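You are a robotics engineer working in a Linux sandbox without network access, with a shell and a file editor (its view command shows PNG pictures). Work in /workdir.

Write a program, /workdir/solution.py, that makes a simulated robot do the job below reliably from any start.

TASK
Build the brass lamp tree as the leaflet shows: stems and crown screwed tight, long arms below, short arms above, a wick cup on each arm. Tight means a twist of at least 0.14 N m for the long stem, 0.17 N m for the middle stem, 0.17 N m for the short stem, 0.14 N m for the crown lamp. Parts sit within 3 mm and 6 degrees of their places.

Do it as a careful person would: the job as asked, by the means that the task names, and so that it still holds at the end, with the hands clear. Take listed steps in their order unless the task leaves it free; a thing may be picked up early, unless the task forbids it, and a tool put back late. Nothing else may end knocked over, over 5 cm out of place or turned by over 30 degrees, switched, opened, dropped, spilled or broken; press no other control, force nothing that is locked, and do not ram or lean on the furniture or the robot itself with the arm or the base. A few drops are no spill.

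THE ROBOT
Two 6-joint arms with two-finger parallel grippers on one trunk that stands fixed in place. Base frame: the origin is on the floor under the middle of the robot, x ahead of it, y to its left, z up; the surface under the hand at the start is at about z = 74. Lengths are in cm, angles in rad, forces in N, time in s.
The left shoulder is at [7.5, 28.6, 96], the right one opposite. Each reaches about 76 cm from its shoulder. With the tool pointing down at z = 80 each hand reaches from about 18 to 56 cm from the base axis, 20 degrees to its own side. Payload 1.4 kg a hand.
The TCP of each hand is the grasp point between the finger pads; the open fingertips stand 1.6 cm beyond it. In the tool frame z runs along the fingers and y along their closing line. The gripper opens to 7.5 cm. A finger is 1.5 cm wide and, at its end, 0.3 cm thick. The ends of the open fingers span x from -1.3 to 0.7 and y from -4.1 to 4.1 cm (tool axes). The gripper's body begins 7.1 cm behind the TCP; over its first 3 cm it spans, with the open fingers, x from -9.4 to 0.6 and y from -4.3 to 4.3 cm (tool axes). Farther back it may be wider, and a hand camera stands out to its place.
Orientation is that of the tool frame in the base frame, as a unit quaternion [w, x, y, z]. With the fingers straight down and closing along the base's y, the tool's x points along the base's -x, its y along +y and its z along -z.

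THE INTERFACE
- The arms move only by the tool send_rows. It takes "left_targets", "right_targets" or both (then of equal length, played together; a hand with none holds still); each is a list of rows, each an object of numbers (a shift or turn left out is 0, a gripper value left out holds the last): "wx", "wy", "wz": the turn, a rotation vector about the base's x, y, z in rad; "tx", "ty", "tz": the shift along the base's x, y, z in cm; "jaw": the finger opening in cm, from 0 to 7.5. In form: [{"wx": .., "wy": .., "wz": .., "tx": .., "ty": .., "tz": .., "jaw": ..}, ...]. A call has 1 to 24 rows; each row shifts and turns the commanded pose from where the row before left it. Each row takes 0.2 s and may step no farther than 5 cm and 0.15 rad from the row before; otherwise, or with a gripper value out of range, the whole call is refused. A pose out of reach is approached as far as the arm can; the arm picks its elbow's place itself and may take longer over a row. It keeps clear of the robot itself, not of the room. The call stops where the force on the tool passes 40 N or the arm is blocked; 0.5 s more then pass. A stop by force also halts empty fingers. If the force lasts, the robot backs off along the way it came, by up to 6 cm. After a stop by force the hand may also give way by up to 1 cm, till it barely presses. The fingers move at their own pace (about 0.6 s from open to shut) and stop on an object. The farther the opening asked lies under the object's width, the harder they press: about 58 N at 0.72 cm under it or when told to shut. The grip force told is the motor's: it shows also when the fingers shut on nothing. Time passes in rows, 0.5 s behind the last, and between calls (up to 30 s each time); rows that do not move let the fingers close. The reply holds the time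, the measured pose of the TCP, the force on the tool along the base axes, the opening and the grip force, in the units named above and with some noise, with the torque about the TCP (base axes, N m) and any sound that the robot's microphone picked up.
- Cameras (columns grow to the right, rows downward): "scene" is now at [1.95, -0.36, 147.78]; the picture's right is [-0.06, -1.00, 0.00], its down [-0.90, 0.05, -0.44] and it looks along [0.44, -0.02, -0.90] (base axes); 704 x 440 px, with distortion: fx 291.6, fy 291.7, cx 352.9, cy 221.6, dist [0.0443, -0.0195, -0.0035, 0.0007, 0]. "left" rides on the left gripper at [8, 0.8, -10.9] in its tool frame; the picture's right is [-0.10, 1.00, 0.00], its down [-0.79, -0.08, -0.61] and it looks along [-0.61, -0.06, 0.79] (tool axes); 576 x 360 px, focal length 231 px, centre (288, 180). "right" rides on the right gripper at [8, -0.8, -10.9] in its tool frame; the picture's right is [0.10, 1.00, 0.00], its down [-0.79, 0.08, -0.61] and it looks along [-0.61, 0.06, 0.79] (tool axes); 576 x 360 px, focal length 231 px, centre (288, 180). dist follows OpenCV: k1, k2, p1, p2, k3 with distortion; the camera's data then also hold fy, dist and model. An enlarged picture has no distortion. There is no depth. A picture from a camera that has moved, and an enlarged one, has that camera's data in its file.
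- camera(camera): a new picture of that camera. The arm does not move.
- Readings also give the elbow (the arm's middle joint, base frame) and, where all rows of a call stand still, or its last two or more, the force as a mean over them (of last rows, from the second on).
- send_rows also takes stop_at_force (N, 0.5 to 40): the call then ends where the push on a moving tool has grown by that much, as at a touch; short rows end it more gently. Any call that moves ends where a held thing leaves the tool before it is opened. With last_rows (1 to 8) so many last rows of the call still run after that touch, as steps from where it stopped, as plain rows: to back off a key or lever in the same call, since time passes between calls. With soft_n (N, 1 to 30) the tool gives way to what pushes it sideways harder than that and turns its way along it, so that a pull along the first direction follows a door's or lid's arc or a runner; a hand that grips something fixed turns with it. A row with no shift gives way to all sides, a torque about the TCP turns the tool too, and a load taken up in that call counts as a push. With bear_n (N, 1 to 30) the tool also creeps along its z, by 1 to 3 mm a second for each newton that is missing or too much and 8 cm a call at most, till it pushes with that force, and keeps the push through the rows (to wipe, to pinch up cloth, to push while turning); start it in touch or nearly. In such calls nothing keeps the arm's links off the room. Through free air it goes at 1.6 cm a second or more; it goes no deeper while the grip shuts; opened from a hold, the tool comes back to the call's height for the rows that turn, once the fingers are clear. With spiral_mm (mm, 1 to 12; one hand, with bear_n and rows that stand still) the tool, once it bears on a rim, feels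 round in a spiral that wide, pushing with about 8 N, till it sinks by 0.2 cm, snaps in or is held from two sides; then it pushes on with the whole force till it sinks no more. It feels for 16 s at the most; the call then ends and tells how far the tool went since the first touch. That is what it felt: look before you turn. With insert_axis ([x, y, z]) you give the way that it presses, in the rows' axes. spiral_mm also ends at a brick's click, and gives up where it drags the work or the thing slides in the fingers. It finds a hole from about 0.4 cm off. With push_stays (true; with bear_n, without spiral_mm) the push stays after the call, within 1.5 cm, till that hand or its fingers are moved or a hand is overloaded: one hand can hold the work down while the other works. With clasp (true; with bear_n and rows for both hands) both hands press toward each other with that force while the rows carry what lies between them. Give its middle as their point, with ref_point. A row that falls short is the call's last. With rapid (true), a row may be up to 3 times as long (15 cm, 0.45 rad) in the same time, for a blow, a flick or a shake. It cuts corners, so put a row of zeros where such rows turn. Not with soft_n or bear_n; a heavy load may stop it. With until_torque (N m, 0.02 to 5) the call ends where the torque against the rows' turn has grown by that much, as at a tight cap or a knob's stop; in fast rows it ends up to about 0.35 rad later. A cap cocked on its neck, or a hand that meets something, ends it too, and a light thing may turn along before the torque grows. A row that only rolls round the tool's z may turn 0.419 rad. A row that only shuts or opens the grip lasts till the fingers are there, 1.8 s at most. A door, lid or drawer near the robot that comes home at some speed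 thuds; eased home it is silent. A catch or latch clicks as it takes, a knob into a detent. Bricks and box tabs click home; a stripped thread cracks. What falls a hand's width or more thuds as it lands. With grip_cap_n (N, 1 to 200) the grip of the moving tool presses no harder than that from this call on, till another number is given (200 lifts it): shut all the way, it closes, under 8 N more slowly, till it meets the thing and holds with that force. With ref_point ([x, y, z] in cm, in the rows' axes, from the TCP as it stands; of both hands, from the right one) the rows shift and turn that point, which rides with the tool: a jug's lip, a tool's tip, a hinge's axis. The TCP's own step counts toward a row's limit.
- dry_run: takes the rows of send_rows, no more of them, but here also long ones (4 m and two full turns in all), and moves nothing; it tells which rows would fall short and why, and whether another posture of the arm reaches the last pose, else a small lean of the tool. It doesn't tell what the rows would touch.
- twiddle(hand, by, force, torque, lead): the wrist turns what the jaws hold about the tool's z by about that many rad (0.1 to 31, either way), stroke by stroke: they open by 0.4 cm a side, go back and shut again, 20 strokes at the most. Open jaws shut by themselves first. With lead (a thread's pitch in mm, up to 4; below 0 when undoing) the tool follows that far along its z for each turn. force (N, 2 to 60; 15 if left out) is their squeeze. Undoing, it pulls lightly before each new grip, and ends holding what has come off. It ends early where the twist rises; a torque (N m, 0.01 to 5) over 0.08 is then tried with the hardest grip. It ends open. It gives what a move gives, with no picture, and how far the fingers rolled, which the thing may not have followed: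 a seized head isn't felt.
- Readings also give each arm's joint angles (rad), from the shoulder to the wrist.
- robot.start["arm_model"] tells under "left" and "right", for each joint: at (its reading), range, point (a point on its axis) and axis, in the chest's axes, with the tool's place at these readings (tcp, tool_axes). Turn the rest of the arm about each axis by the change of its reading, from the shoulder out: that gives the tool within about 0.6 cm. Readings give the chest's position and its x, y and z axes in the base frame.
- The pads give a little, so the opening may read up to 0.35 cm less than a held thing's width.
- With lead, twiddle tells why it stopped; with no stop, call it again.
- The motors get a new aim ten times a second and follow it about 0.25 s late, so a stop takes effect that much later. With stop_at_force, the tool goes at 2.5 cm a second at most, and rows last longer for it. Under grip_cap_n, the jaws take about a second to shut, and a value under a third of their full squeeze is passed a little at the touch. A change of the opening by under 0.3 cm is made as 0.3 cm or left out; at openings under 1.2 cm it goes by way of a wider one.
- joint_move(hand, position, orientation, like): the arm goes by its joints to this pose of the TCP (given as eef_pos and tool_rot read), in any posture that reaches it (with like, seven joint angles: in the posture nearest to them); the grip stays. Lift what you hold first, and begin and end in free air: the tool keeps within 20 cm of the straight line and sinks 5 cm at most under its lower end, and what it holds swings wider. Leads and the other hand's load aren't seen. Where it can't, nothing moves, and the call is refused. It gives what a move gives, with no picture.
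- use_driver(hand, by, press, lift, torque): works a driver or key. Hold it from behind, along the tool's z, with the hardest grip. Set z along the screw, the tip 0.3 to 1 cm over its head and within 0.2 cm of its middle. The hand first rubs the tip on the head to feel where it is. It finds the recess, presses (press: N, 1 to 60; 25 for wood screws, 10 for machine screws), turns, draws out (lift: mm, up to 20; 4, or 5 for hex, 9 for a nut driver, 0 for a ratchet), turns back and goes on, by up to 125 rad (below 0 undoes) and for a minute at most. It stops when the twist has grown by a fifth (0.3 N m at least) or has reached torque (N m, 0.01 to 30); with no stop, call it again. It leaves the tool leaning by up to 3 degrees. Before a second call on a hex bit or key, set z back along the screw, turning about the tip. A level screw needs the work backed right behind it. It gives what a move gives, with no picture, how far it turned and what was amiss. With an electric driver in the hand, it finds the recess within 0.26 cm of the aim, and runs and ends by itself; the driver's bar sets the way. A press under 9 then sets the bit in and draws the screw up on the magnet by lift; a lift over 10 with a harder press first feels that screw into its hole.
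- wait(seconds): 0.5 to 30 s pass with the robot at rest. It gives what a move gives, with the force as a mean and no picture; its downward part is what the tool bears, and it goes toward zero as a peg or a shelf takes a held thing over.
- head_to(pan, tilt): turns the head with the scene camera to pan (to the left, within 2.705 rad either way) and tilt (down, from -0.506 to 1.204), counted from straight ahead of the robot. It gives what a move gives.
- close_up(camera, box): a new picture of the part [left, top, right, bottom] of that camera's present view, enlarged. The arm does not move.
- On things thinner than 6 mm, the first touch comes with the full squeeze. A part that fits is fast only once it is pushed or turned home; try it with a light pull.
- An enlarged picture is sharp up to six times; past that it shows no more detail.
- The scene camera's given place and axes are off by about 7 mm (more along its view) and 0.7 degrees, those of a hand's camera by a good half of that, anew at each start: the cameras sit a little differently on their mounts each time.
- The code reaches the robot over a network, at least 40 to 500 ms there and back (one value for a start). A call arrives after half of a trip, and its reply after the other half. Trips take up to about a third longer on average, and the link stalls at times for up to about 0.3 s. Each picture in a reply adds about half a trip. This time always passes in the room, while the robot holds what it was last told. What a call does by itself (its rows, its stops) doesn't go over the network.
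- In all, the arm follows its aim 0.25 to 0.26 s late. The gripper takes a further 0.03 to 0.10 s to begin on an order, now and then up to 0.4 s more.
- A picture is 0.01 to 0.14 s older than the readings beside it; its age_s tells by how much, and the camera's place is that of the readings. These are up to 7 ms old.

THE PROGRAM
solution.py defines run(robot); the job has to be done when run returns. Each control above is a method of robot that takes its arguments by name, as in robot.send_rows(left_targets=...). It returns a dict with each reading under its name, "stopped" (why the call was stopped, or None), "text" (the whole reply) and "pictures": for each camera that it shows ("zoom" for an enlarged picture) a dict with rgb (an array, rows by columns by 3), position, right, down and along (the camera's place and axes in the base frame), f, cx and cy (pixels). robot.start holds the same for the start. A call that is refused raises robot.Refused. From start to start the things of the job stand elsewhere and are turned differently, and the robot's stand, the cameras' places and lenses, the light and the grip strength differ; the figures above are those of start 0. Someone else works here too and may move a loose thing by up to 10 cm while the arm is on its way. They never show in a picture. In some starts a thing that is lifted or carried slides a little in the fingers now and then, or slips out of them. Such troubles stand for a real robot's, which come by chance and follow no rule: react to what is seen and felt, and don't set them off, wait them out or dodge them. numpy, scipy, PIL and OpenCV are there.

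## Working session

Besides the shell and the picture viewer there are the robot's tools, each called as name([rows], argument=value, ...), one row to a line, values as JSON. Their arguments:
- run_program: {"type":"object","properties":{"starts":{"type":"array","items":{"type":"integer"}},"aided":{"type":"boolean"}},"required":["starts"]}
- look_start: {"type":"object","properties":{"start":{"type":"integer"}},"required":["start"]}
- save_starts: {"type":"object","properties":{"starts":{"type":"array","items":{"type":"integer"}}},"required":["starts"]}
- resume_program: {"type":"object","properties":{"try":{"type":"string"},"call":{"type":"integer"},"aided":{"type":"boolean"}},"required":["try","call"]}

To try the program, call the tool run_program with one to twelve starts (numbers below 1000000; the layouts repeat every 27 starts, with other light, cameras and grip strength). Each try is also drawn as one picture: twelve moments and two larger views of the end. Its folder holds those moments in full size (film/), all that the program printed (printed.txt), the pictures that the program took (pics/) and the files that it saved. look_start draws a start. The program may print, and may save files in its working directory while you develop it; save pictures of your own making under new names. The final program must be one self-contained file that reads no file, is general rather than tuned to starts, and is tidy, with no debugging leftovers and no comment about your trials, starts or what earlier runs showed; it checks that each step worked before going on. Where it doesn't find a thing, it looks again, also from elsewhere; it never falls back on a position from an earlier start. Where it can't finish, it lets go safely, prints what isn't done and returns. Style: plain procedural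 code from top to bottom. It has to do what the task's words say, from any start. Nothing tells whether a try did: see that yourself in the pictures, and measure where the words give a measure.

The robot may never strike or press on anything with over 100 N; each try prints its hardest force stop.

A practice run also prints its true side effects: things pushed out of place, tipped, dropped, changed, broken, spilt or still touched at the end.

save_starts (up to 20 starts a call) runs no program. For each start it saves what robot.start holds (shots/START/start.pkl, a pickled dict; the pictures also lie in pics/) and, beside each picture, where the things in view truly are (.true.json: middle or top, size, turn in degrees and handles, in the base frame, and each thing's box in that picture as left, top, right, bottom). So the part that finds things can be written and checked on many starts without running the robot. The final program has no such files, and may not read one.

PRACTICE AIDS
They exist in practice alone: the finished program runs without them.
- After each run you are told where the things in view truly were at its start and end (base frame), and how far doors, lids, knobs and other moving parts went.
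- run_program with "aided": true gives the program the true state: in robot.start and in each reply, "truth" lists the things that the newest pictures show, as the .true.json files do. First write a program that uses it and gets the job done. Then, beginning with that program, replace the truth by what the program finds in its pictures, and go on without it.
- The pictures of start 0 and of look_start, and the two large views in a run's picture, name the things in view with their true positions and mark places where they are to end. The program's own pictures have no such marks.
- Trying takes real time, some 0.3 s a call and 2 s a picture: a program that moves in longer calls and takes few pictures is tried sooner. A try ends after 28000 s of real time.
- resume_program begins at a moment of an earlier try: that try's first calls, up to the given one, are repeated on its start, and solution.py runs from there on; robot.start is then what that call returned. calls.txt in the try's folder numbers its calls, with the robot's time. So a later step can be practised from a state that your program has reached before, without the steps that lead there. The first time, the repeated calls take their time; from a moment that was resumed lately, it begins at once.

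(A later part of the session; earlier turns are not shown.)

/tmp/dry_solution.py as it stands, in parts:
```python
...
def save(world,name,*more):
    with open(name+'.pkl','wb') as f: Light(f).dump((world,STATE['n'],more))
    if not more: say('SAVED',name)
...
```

```bash
cd /workdir; md5sum solution.py keep/solution_040.py; ls runs | tail -30; ls runs/042_start132 runs/042_start132/film; python3 -c "
from PIL import Image
im=Image.open('runs/042_start132/film.png');print(im.size)"; wc solution.py
```

```text
97e4ad9beb9f359b5daf15dd26117f66  solution.py
97e4ad9beb9f359b5daf15dd26117f66  keep/solution_040.py
040_start115
040_start119
040_start120
040_start123
040_start124
040_start125
040_start126
040_start127
040_start128
040_start129
040_start130
040_start131
041_start1087
041_start1093
041_start1094
041_start1114
041_start1141
041_start115
042_start132
042_start133
042_start134
042_start135
042_start136
042_start137
042_start138
042_start139
042_start140
042_start141
042_start148
042_start149
runs/042_start132:
calls.txt
film
film.png
pics
printed.txt
solution.py

runs/042_start132/film:
00_0s.png
01_62s.png
02_144s.png
03_226s.png
04_359s.png
05_548s.png
06_850s.png
07_1052s.png
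08_1299s.png
09_1600s.png
10_2193s.png
11_2491s.png
(1280, 1000)
  2528  17151 133224 solution.py
```

View /workdir/runs/042_start132/film.png

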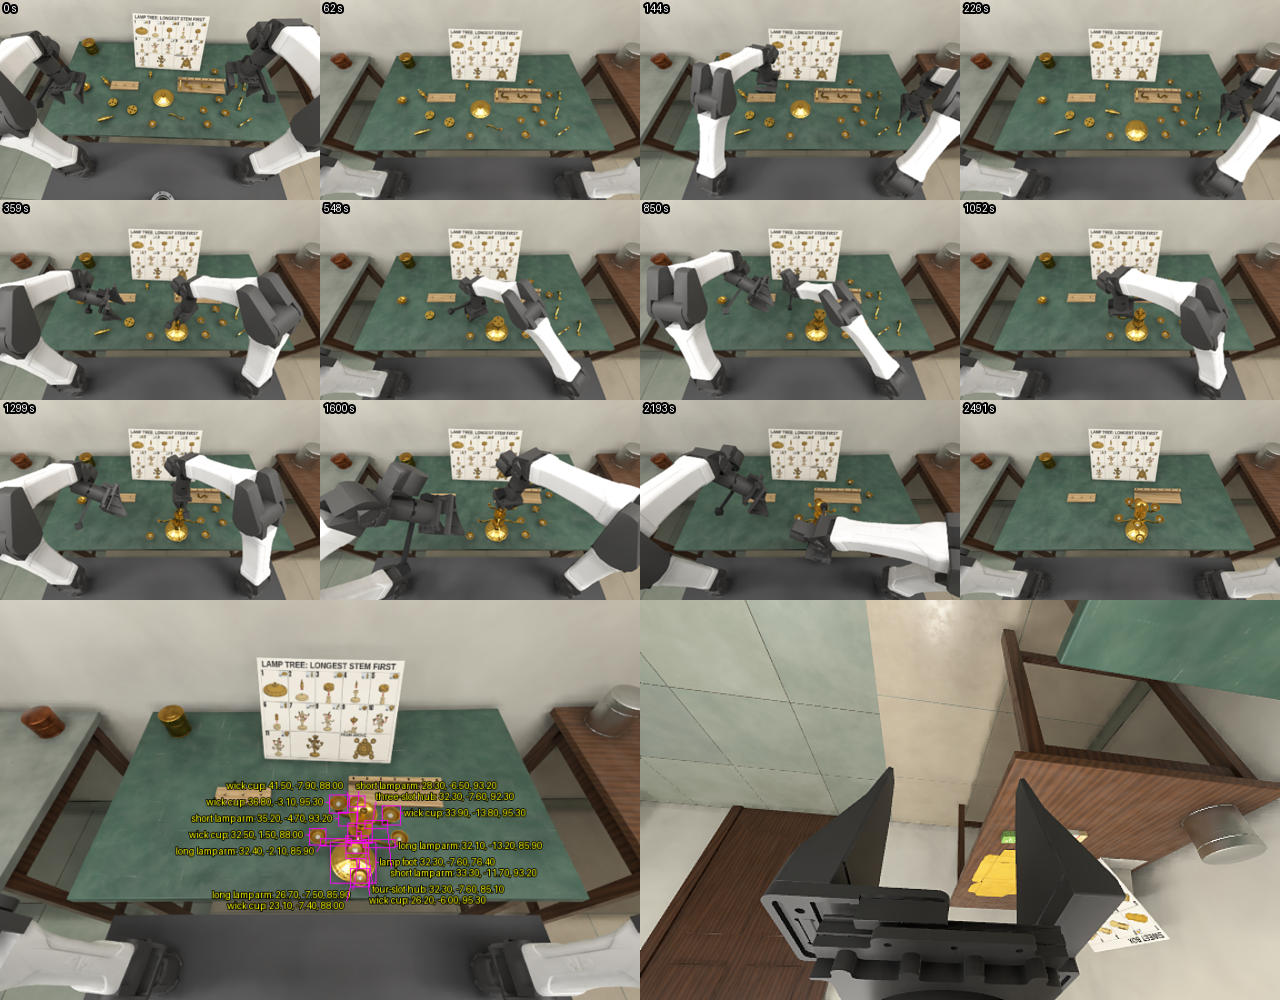

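```bash
cd /workdir; md5sum solution.py runs/042_*/solution.py | cut -c1-70; ls runs/040_start115; ls runs/042_*/film.png
```

```text
97e4ad9beb9f359b5daf15dd26117f66  solution.py
97e4ad9beb9f359b5daf15dd26117f66  runs/042_start132/solution.py
97e4ad9beb9f359b5daf15dd26117f66  runs/042_start133/solution.py
97e4ad9beb9f359b5daf15dd26117f66  runs/042_start134/solution.py
97e4ad9beb9f359b5daf15dd26117f66  runs/042_start135/solution.py
97e4ad9beb9f359b5daf15dd26117f66  runs/042_start136/solution.py
97e4ad9beb9f359b5daf15dd26117f66  runs/042_start137/solution.py
97e4ad9beb9f359b5daf15dd26117f66  runs/042_start138/solution.py
97e4ad9beb9f359b5daf15dd26117f66  runs/042_start139/solution.py
97e4ad9beb9f359b5daf15dd26117f66  runs/042_start140/solution.py
97e4ad9beb9f359b5daf15dd26117f66  runs/042_start141/solution.py
97e4ad9beb9f359b5daf15dd26117f66  runs/042_start148/solution.py
97e4ad9beb9f359b5daf15dd26117f66  runs/042_start149/solution.py
runs/042_start132/film.png
runs/042_start133/film.png
runs/042_start134/film.png
runs/042_start135/film.png
runs/042_start136/film.png
runs/042_start137/film.png
runs/042_start138/film.png
runs/042_start139/film.png
runs/042_start140/film.png
runs/042_start141/film.png
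runs/042_start148/film.png
runs/042_start149/film.png
```

```bash
cd /workdir; python3 - <<'E'
from PIL import Image, ImageDraw
import glob
ds=sorted(glob.glob('runs/042_start*'))
ims=[]
for d in ds:
    f=sorted(glob.glob(d+'/film/*.png'))[-1]
    im=Image.open(f).convert('RGB'); print(f,im.size)
    ims.append((d[-3:],im))
W,H=ims[0][1].size
M=Image.new('RGB',(640*3,400*4))
for i,(n,im) in enumerate(ims):
    t=im.resize((640,400),Image.LANCZOS); ImageDraw.Draw(t).text((5,5),n,fill=(255,0,0))
    M.paste(t,(640*(i%3),400*(i//3)))
M.save('end042_whole.png')
E
ls runs/042_start132/pics | tail -8; for d in runs/042_start*; do echo $d; tail -4 $d/printed.txt; done
```

```text
runs/042_start132/film/11_2491s.png (640, 400)
runs/042_start133/film/11_2623s.png (640, 400)
runs/042_start134/film/11_2597s.png (640, 400)
runs/042_start135/film/11_2641s.png (640, 400)
runs/042_start136/film/11_2425s.png (640, 400)
runs/042_start137/film/11_2420s.png (640, 400)
runs/042_start138/film/11_2535s.png (640, 400)
runs/042_start139/film/11_1927s.png (640, 400)
runs/042_start140/film/11_2210s.png (640, 400)
runs/042_start141/film/11_2350s.png (640, 400)
runs/042_start148/film/11_2457s.png (640, 400)
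runs/042_start149/film/11_2544s.png (640, 400)
988_zoom.json
988_zoom.png
989_zoom.json
989_zoom.png
992_zoom.json
992_zoom.png
995_zoom.json
995_zoom.png
runs/042_start132
Trouble: the cup has shifted in the fingers
The lamp tree is built.
runs/042_start133
Trouble: the long arm did not stay as it was set down
Trouble: the right arm was stopped: stopped in row 9 (right hand): the held thing left the tool; the commanded pose is now the measured one
Trouble: the right arm was stopped: stopped in row 6 (right hand): the held thing left the tool; the commanded pose is now the measured one
The lamp tree is built.
runs/042_start134
Trouble: the three-slot hub is not where it was
The lamp tree is built.
runs/042_start135
Trouble: the long arm has shifted in the fingers
The lamp tree is built.
runs/042_start136
Trouble: something lies where the short arm is to go
Trouble: the right arm was stopped: stopped in row 7 (right hand): the held thing left the tool; the commanded pose is now the measured one
Trouble: the right arm was stopped: stopped in row 5 (right hand): the held thing left the tool; the commanded pose is now the measured one
The lamp tree is built.
runs/042_start137
Trouble: the left arm was stopped: stopped in row 5 (left hand): the force on the tool passed its limit at 40 N (the readings are from after the stop); the commanded pose is now the measured one
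Trouble: the foot is not where it was
Trouble: the fingers missed the long arm
The lamp tree is built.
runs/042_start138
Trouble: the crown is not where it was
The lamp tree is built.
runs/042_start139
The lamp tree is built.
runs/042_start140
Trouble: the right arm was stopped: stopped in row 8 (right hand): the held thing left the tool; the commanded pose is now the measured one
Trouble: something lies where the three-slot hub is to go
Trouble: the fingers missed the long arm
The lamp tree is built.
runs/042_start141
Trouble: the middle stem is not where it was
The lamp tree is built.
runs/042_start148
Trouble: the cup had to be swept into reach
Trouble: the cup had to be swept into reach
Trouble: the long arm has shifted in the fingers
The lamp tree is built.
runs/042_start149
Trouble: the cup had to be swept into reach
The lamp tree is built.
```

View /workdir/end042_whole.png

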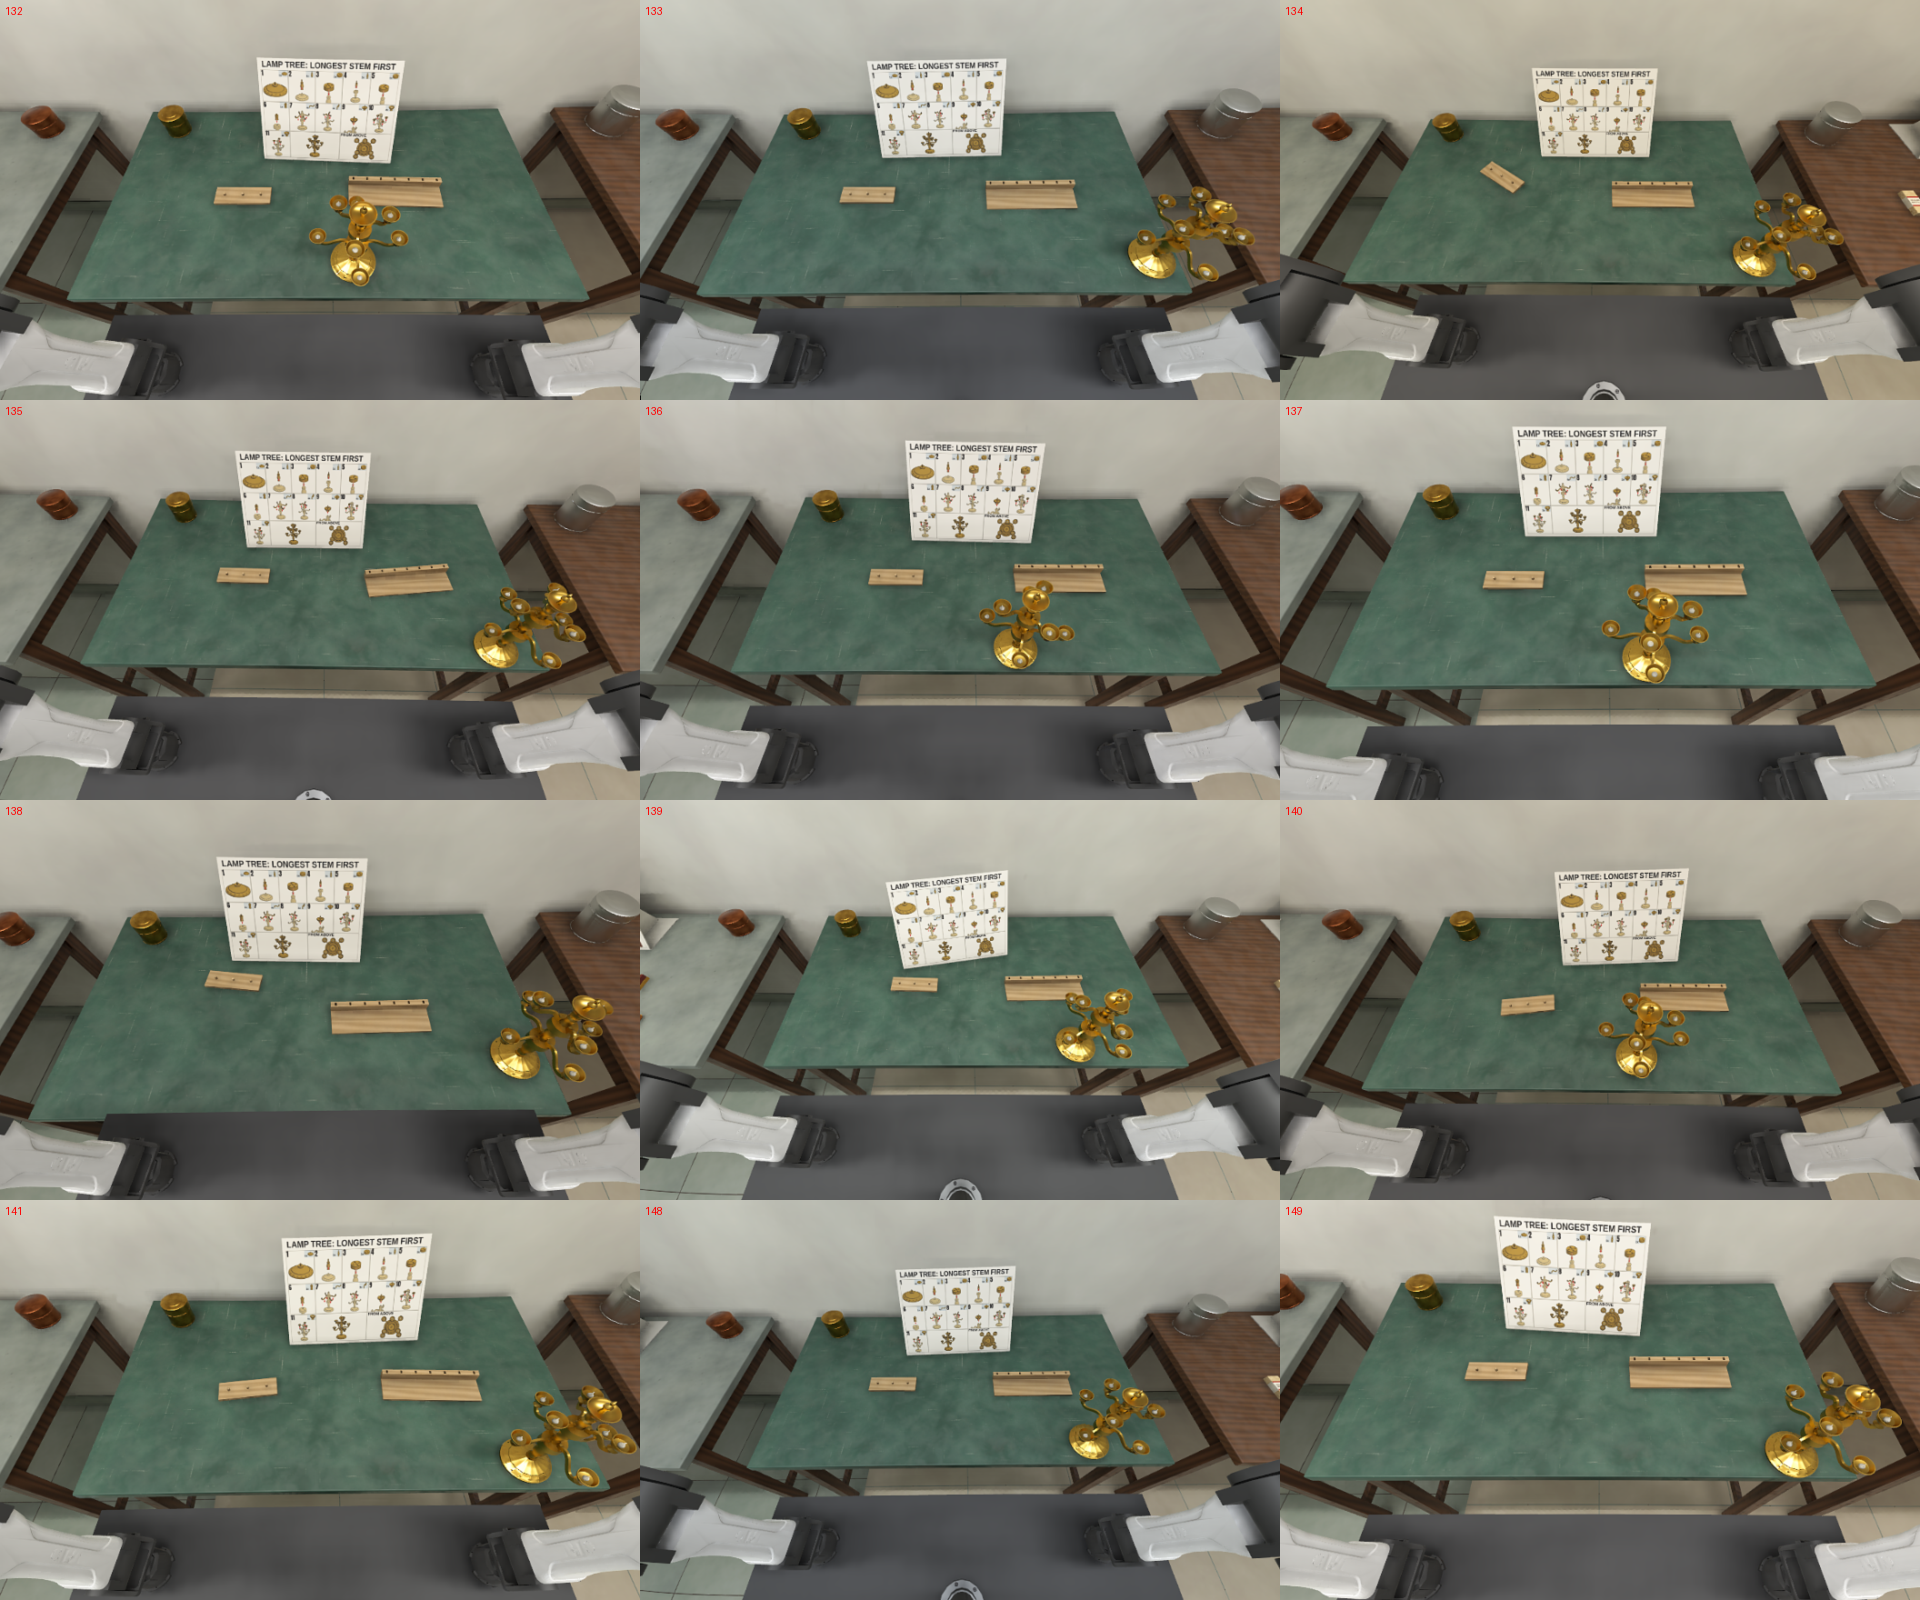

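```bash
cd /workdir; python3 - <<'E'
from PIL import Image, ImageDraw
import glob
c={'132':(358,238),'133':(550,234),'134':(508,236),'135':(530,226),'136':(387,224),'137':(375,232),'138':(551,236),'139':(455,226),'140':(364,234),'141':(567,236),'148':(477,218),'149':(553,224)}
M=Image.new('RGB',(400*4,330*3+250))
for i,(n,(x,y)) in enumerate(c.items()):
    im=Image.open(sorted(glob.glob(f'runs/042_start{n}/film/*.png'))[-1]).convert('RGB')
    t=im.crop((x-72,y-60,x+72,y+59)).resize((400,330),Image.LANCZOS); ImageDraw.Draw(t).text((5,5),n,fill=(255,0,0))
    M.paste(t,(400*(i%4),330*(i//4)))
k=0
for n in ('134','139'):
    fs=sorted(glob.glob(f'runs/042_start{n}/film/*.png'))
    for f,l in ((fs[0],'first'),(fs[-1],'last')):
        t=Image.open(f).convert('RGB').crop((120,0,520,250)); ImageDraw.Draw(t).text((5,5),n+' '+l,fill=(255,0,0))
        M.paste(t,(400*k,990)); k+=1
M.save('end042_close.png')
E
cat runs/042_start*/printed.txt | grep Trouble | sed 's/row [0-9]*/row N/' | cut -c1-110 | sort | uniq -c | sort -rn; grep -c "shifted in the fingers" runs/042_start*/printed.txt
```

```text
      7 Trouble: the right arm was stopped: stopped in row N (right hand): the held thing left the tool; the commanded
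      3 Trouble: the cup had to be swept into reach
      2 Trouble: the long arm has shifted in the fingers
      2 Trouble: the fingers missed the long arm
      1 Trouble: the three-slot hub is not where it was
      1 Trouble: the middle stem is not where it was
      1 Trouble: the long arm did not stay as it was set down
      1 Trouble: the left arm was stopped: stopped in row N (left hand): the held thing left the tool; the commanded p
      1 Trouble: the left arm was stopped: stopped in row N (left hand): the force on the tool passed its limit at 40 
      1 Trouble: the foot is not where it was
      1 Trouble: the cup has shifted in the fingers
      1 Trouble: the crown is not where it was
      1 Trouble: something lies where the three-slot hub is to go
      1 Trouble: something lies where the short arm is to go
runs/042_start132/printed.txt:1
runs/042_start133/printed.txt:0
runs/042_start134/printed.txt:0
runs/042_start135/printed.txt:1
runs/042_start136/printed.txt:0
runs/042_start137/printed.txt:0
runs/042_start138/printed.txt:0
runs/042_start139/printed.txt:0
runs/042_start140/printed.txt:0
runs/042_start141/printed.txt:0
runs/042_start148/printed.txt:1
runs/042_start149/printed.txt:0
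```

View /workdir/end042_close.png

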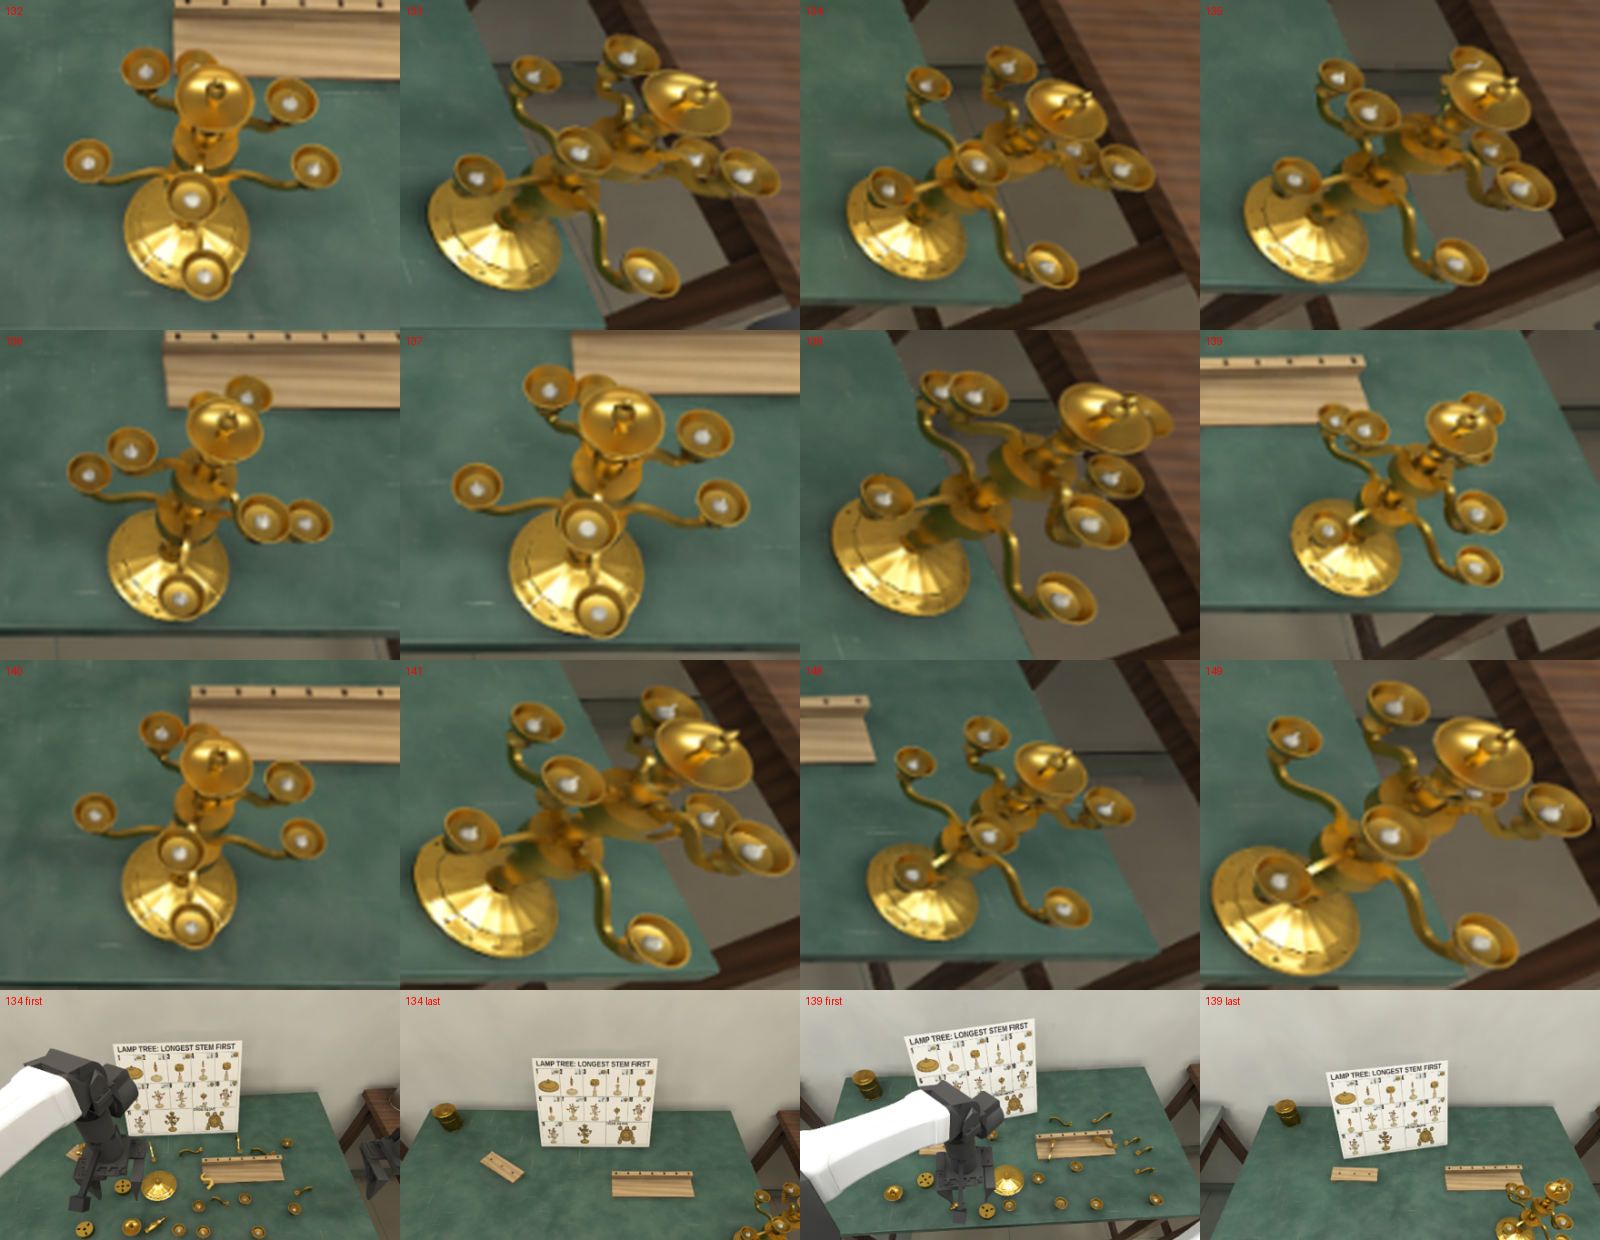

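```bash
cd /workdir; python3 - <<'E'
from PIL import Image, ImageDraw
import glob, os
M=Image.new('RGB',(400*4,250*6))
for r,n in enumerate(('139','148')):
    fs=[f for f in glob.glob(f'runs/042_start{n}/pics/*.png')]
    fs.sort(key=lambda f:int(os.path.basename(f).split('_')[0]))
    print(n,len(fs),[os.path.basename(f)[:-4] for f in fs[-40:]])
    hs=[f for f in fs if 'left' in os.path.basename(f) or 'right' in os.path.basename(f)]
    pick=(hs[-6:]+fs[-6:])
    for k,f in enumerate(pick):
        t=Image.open(f).convert('RGB'); t.thumbnail((400,250)); ImageDraw.Draw(t).text((5,5),n+' '+os.path.basename(f),fill=(255,0,0))
        M.paste(t,(400*(k%4),250*(3*r+k//4)))
M.save('end042_hidden.png')
E
```

```text
139 468 ['1236_zoom', '1237_zoom', '1240_zoom', '1241_zoom', '1242_zoom', '1243_zoom', '1248_zoom', '1250_zoom', '1258_zoom', '1265_zoom', '1266_zoom', '1267_zoom', '1271_zoom', '1272_zoom', '1273_zoom', '1276_zoom', '1277_zoom', '1278_zoom', '1281_zoom', '1282_zoom', '1283_zoom', '1284_zoom', '1290_zoom', '1292_zoom', '1299_zoom', '1304_zoom', '1305_zoom', '1306_zoom', '1310_zoom', '1311_zoom', '1312_zoom', '1315_zoom', '1316_zoom', '1317_zoom', '1320_zoom', '1321_zoom', '1322_zoom', '1325_zoom', '1326_zoom', '1327_zoom']
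148 604 ['1558_zoom', '1559_zoom', '1560_zoom', '1563_zoom', '1565_zoom', '1570_zoom', '1575_zoom', '1576_zoom', '1577_zoom', '1584_zoom', '1585_zoom', '1586_zoom', '1592_zoom', '1593_zoom', '1594_zoom', '1597_zoom', '1598_zoom', '1599_zoom', '1602_zoom', '1603_zoom', '1604_zoom', '1605_zoom', '1608_zoom', '1610_zoom', '1617_zoom', '1620_zoom', '1621_zoom', '1622_zoom', '1628_zoom', '1629_zoom', '1630_zoom', '1634_zoom', '1635_zoom', '1636_zoom', '1639_zoom', '1640_zoom', '1641_zoom', '1647_zoom', '1648_zoom', '1649_zoom']
```

View /workdir/end042_hidden.png

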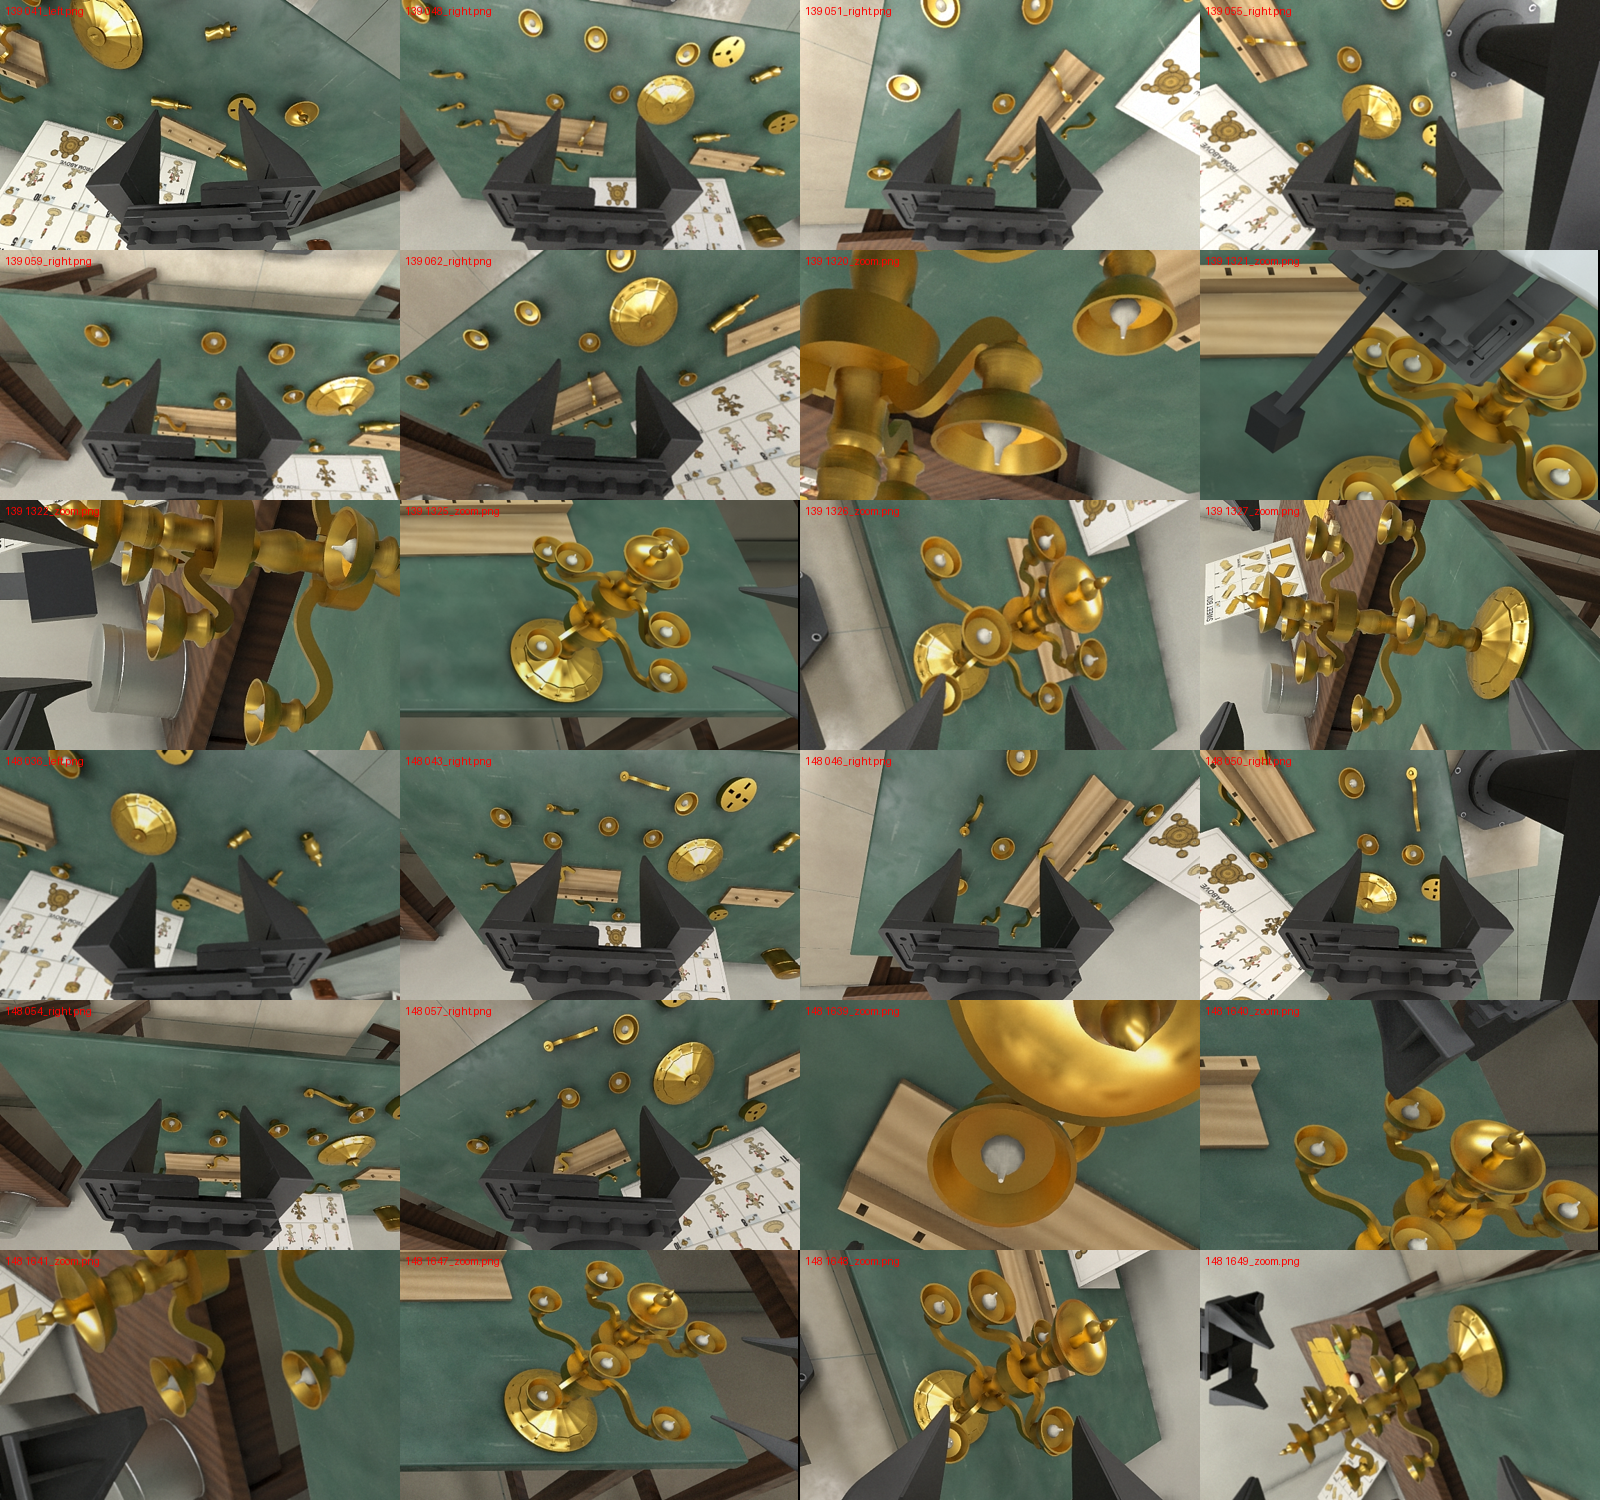

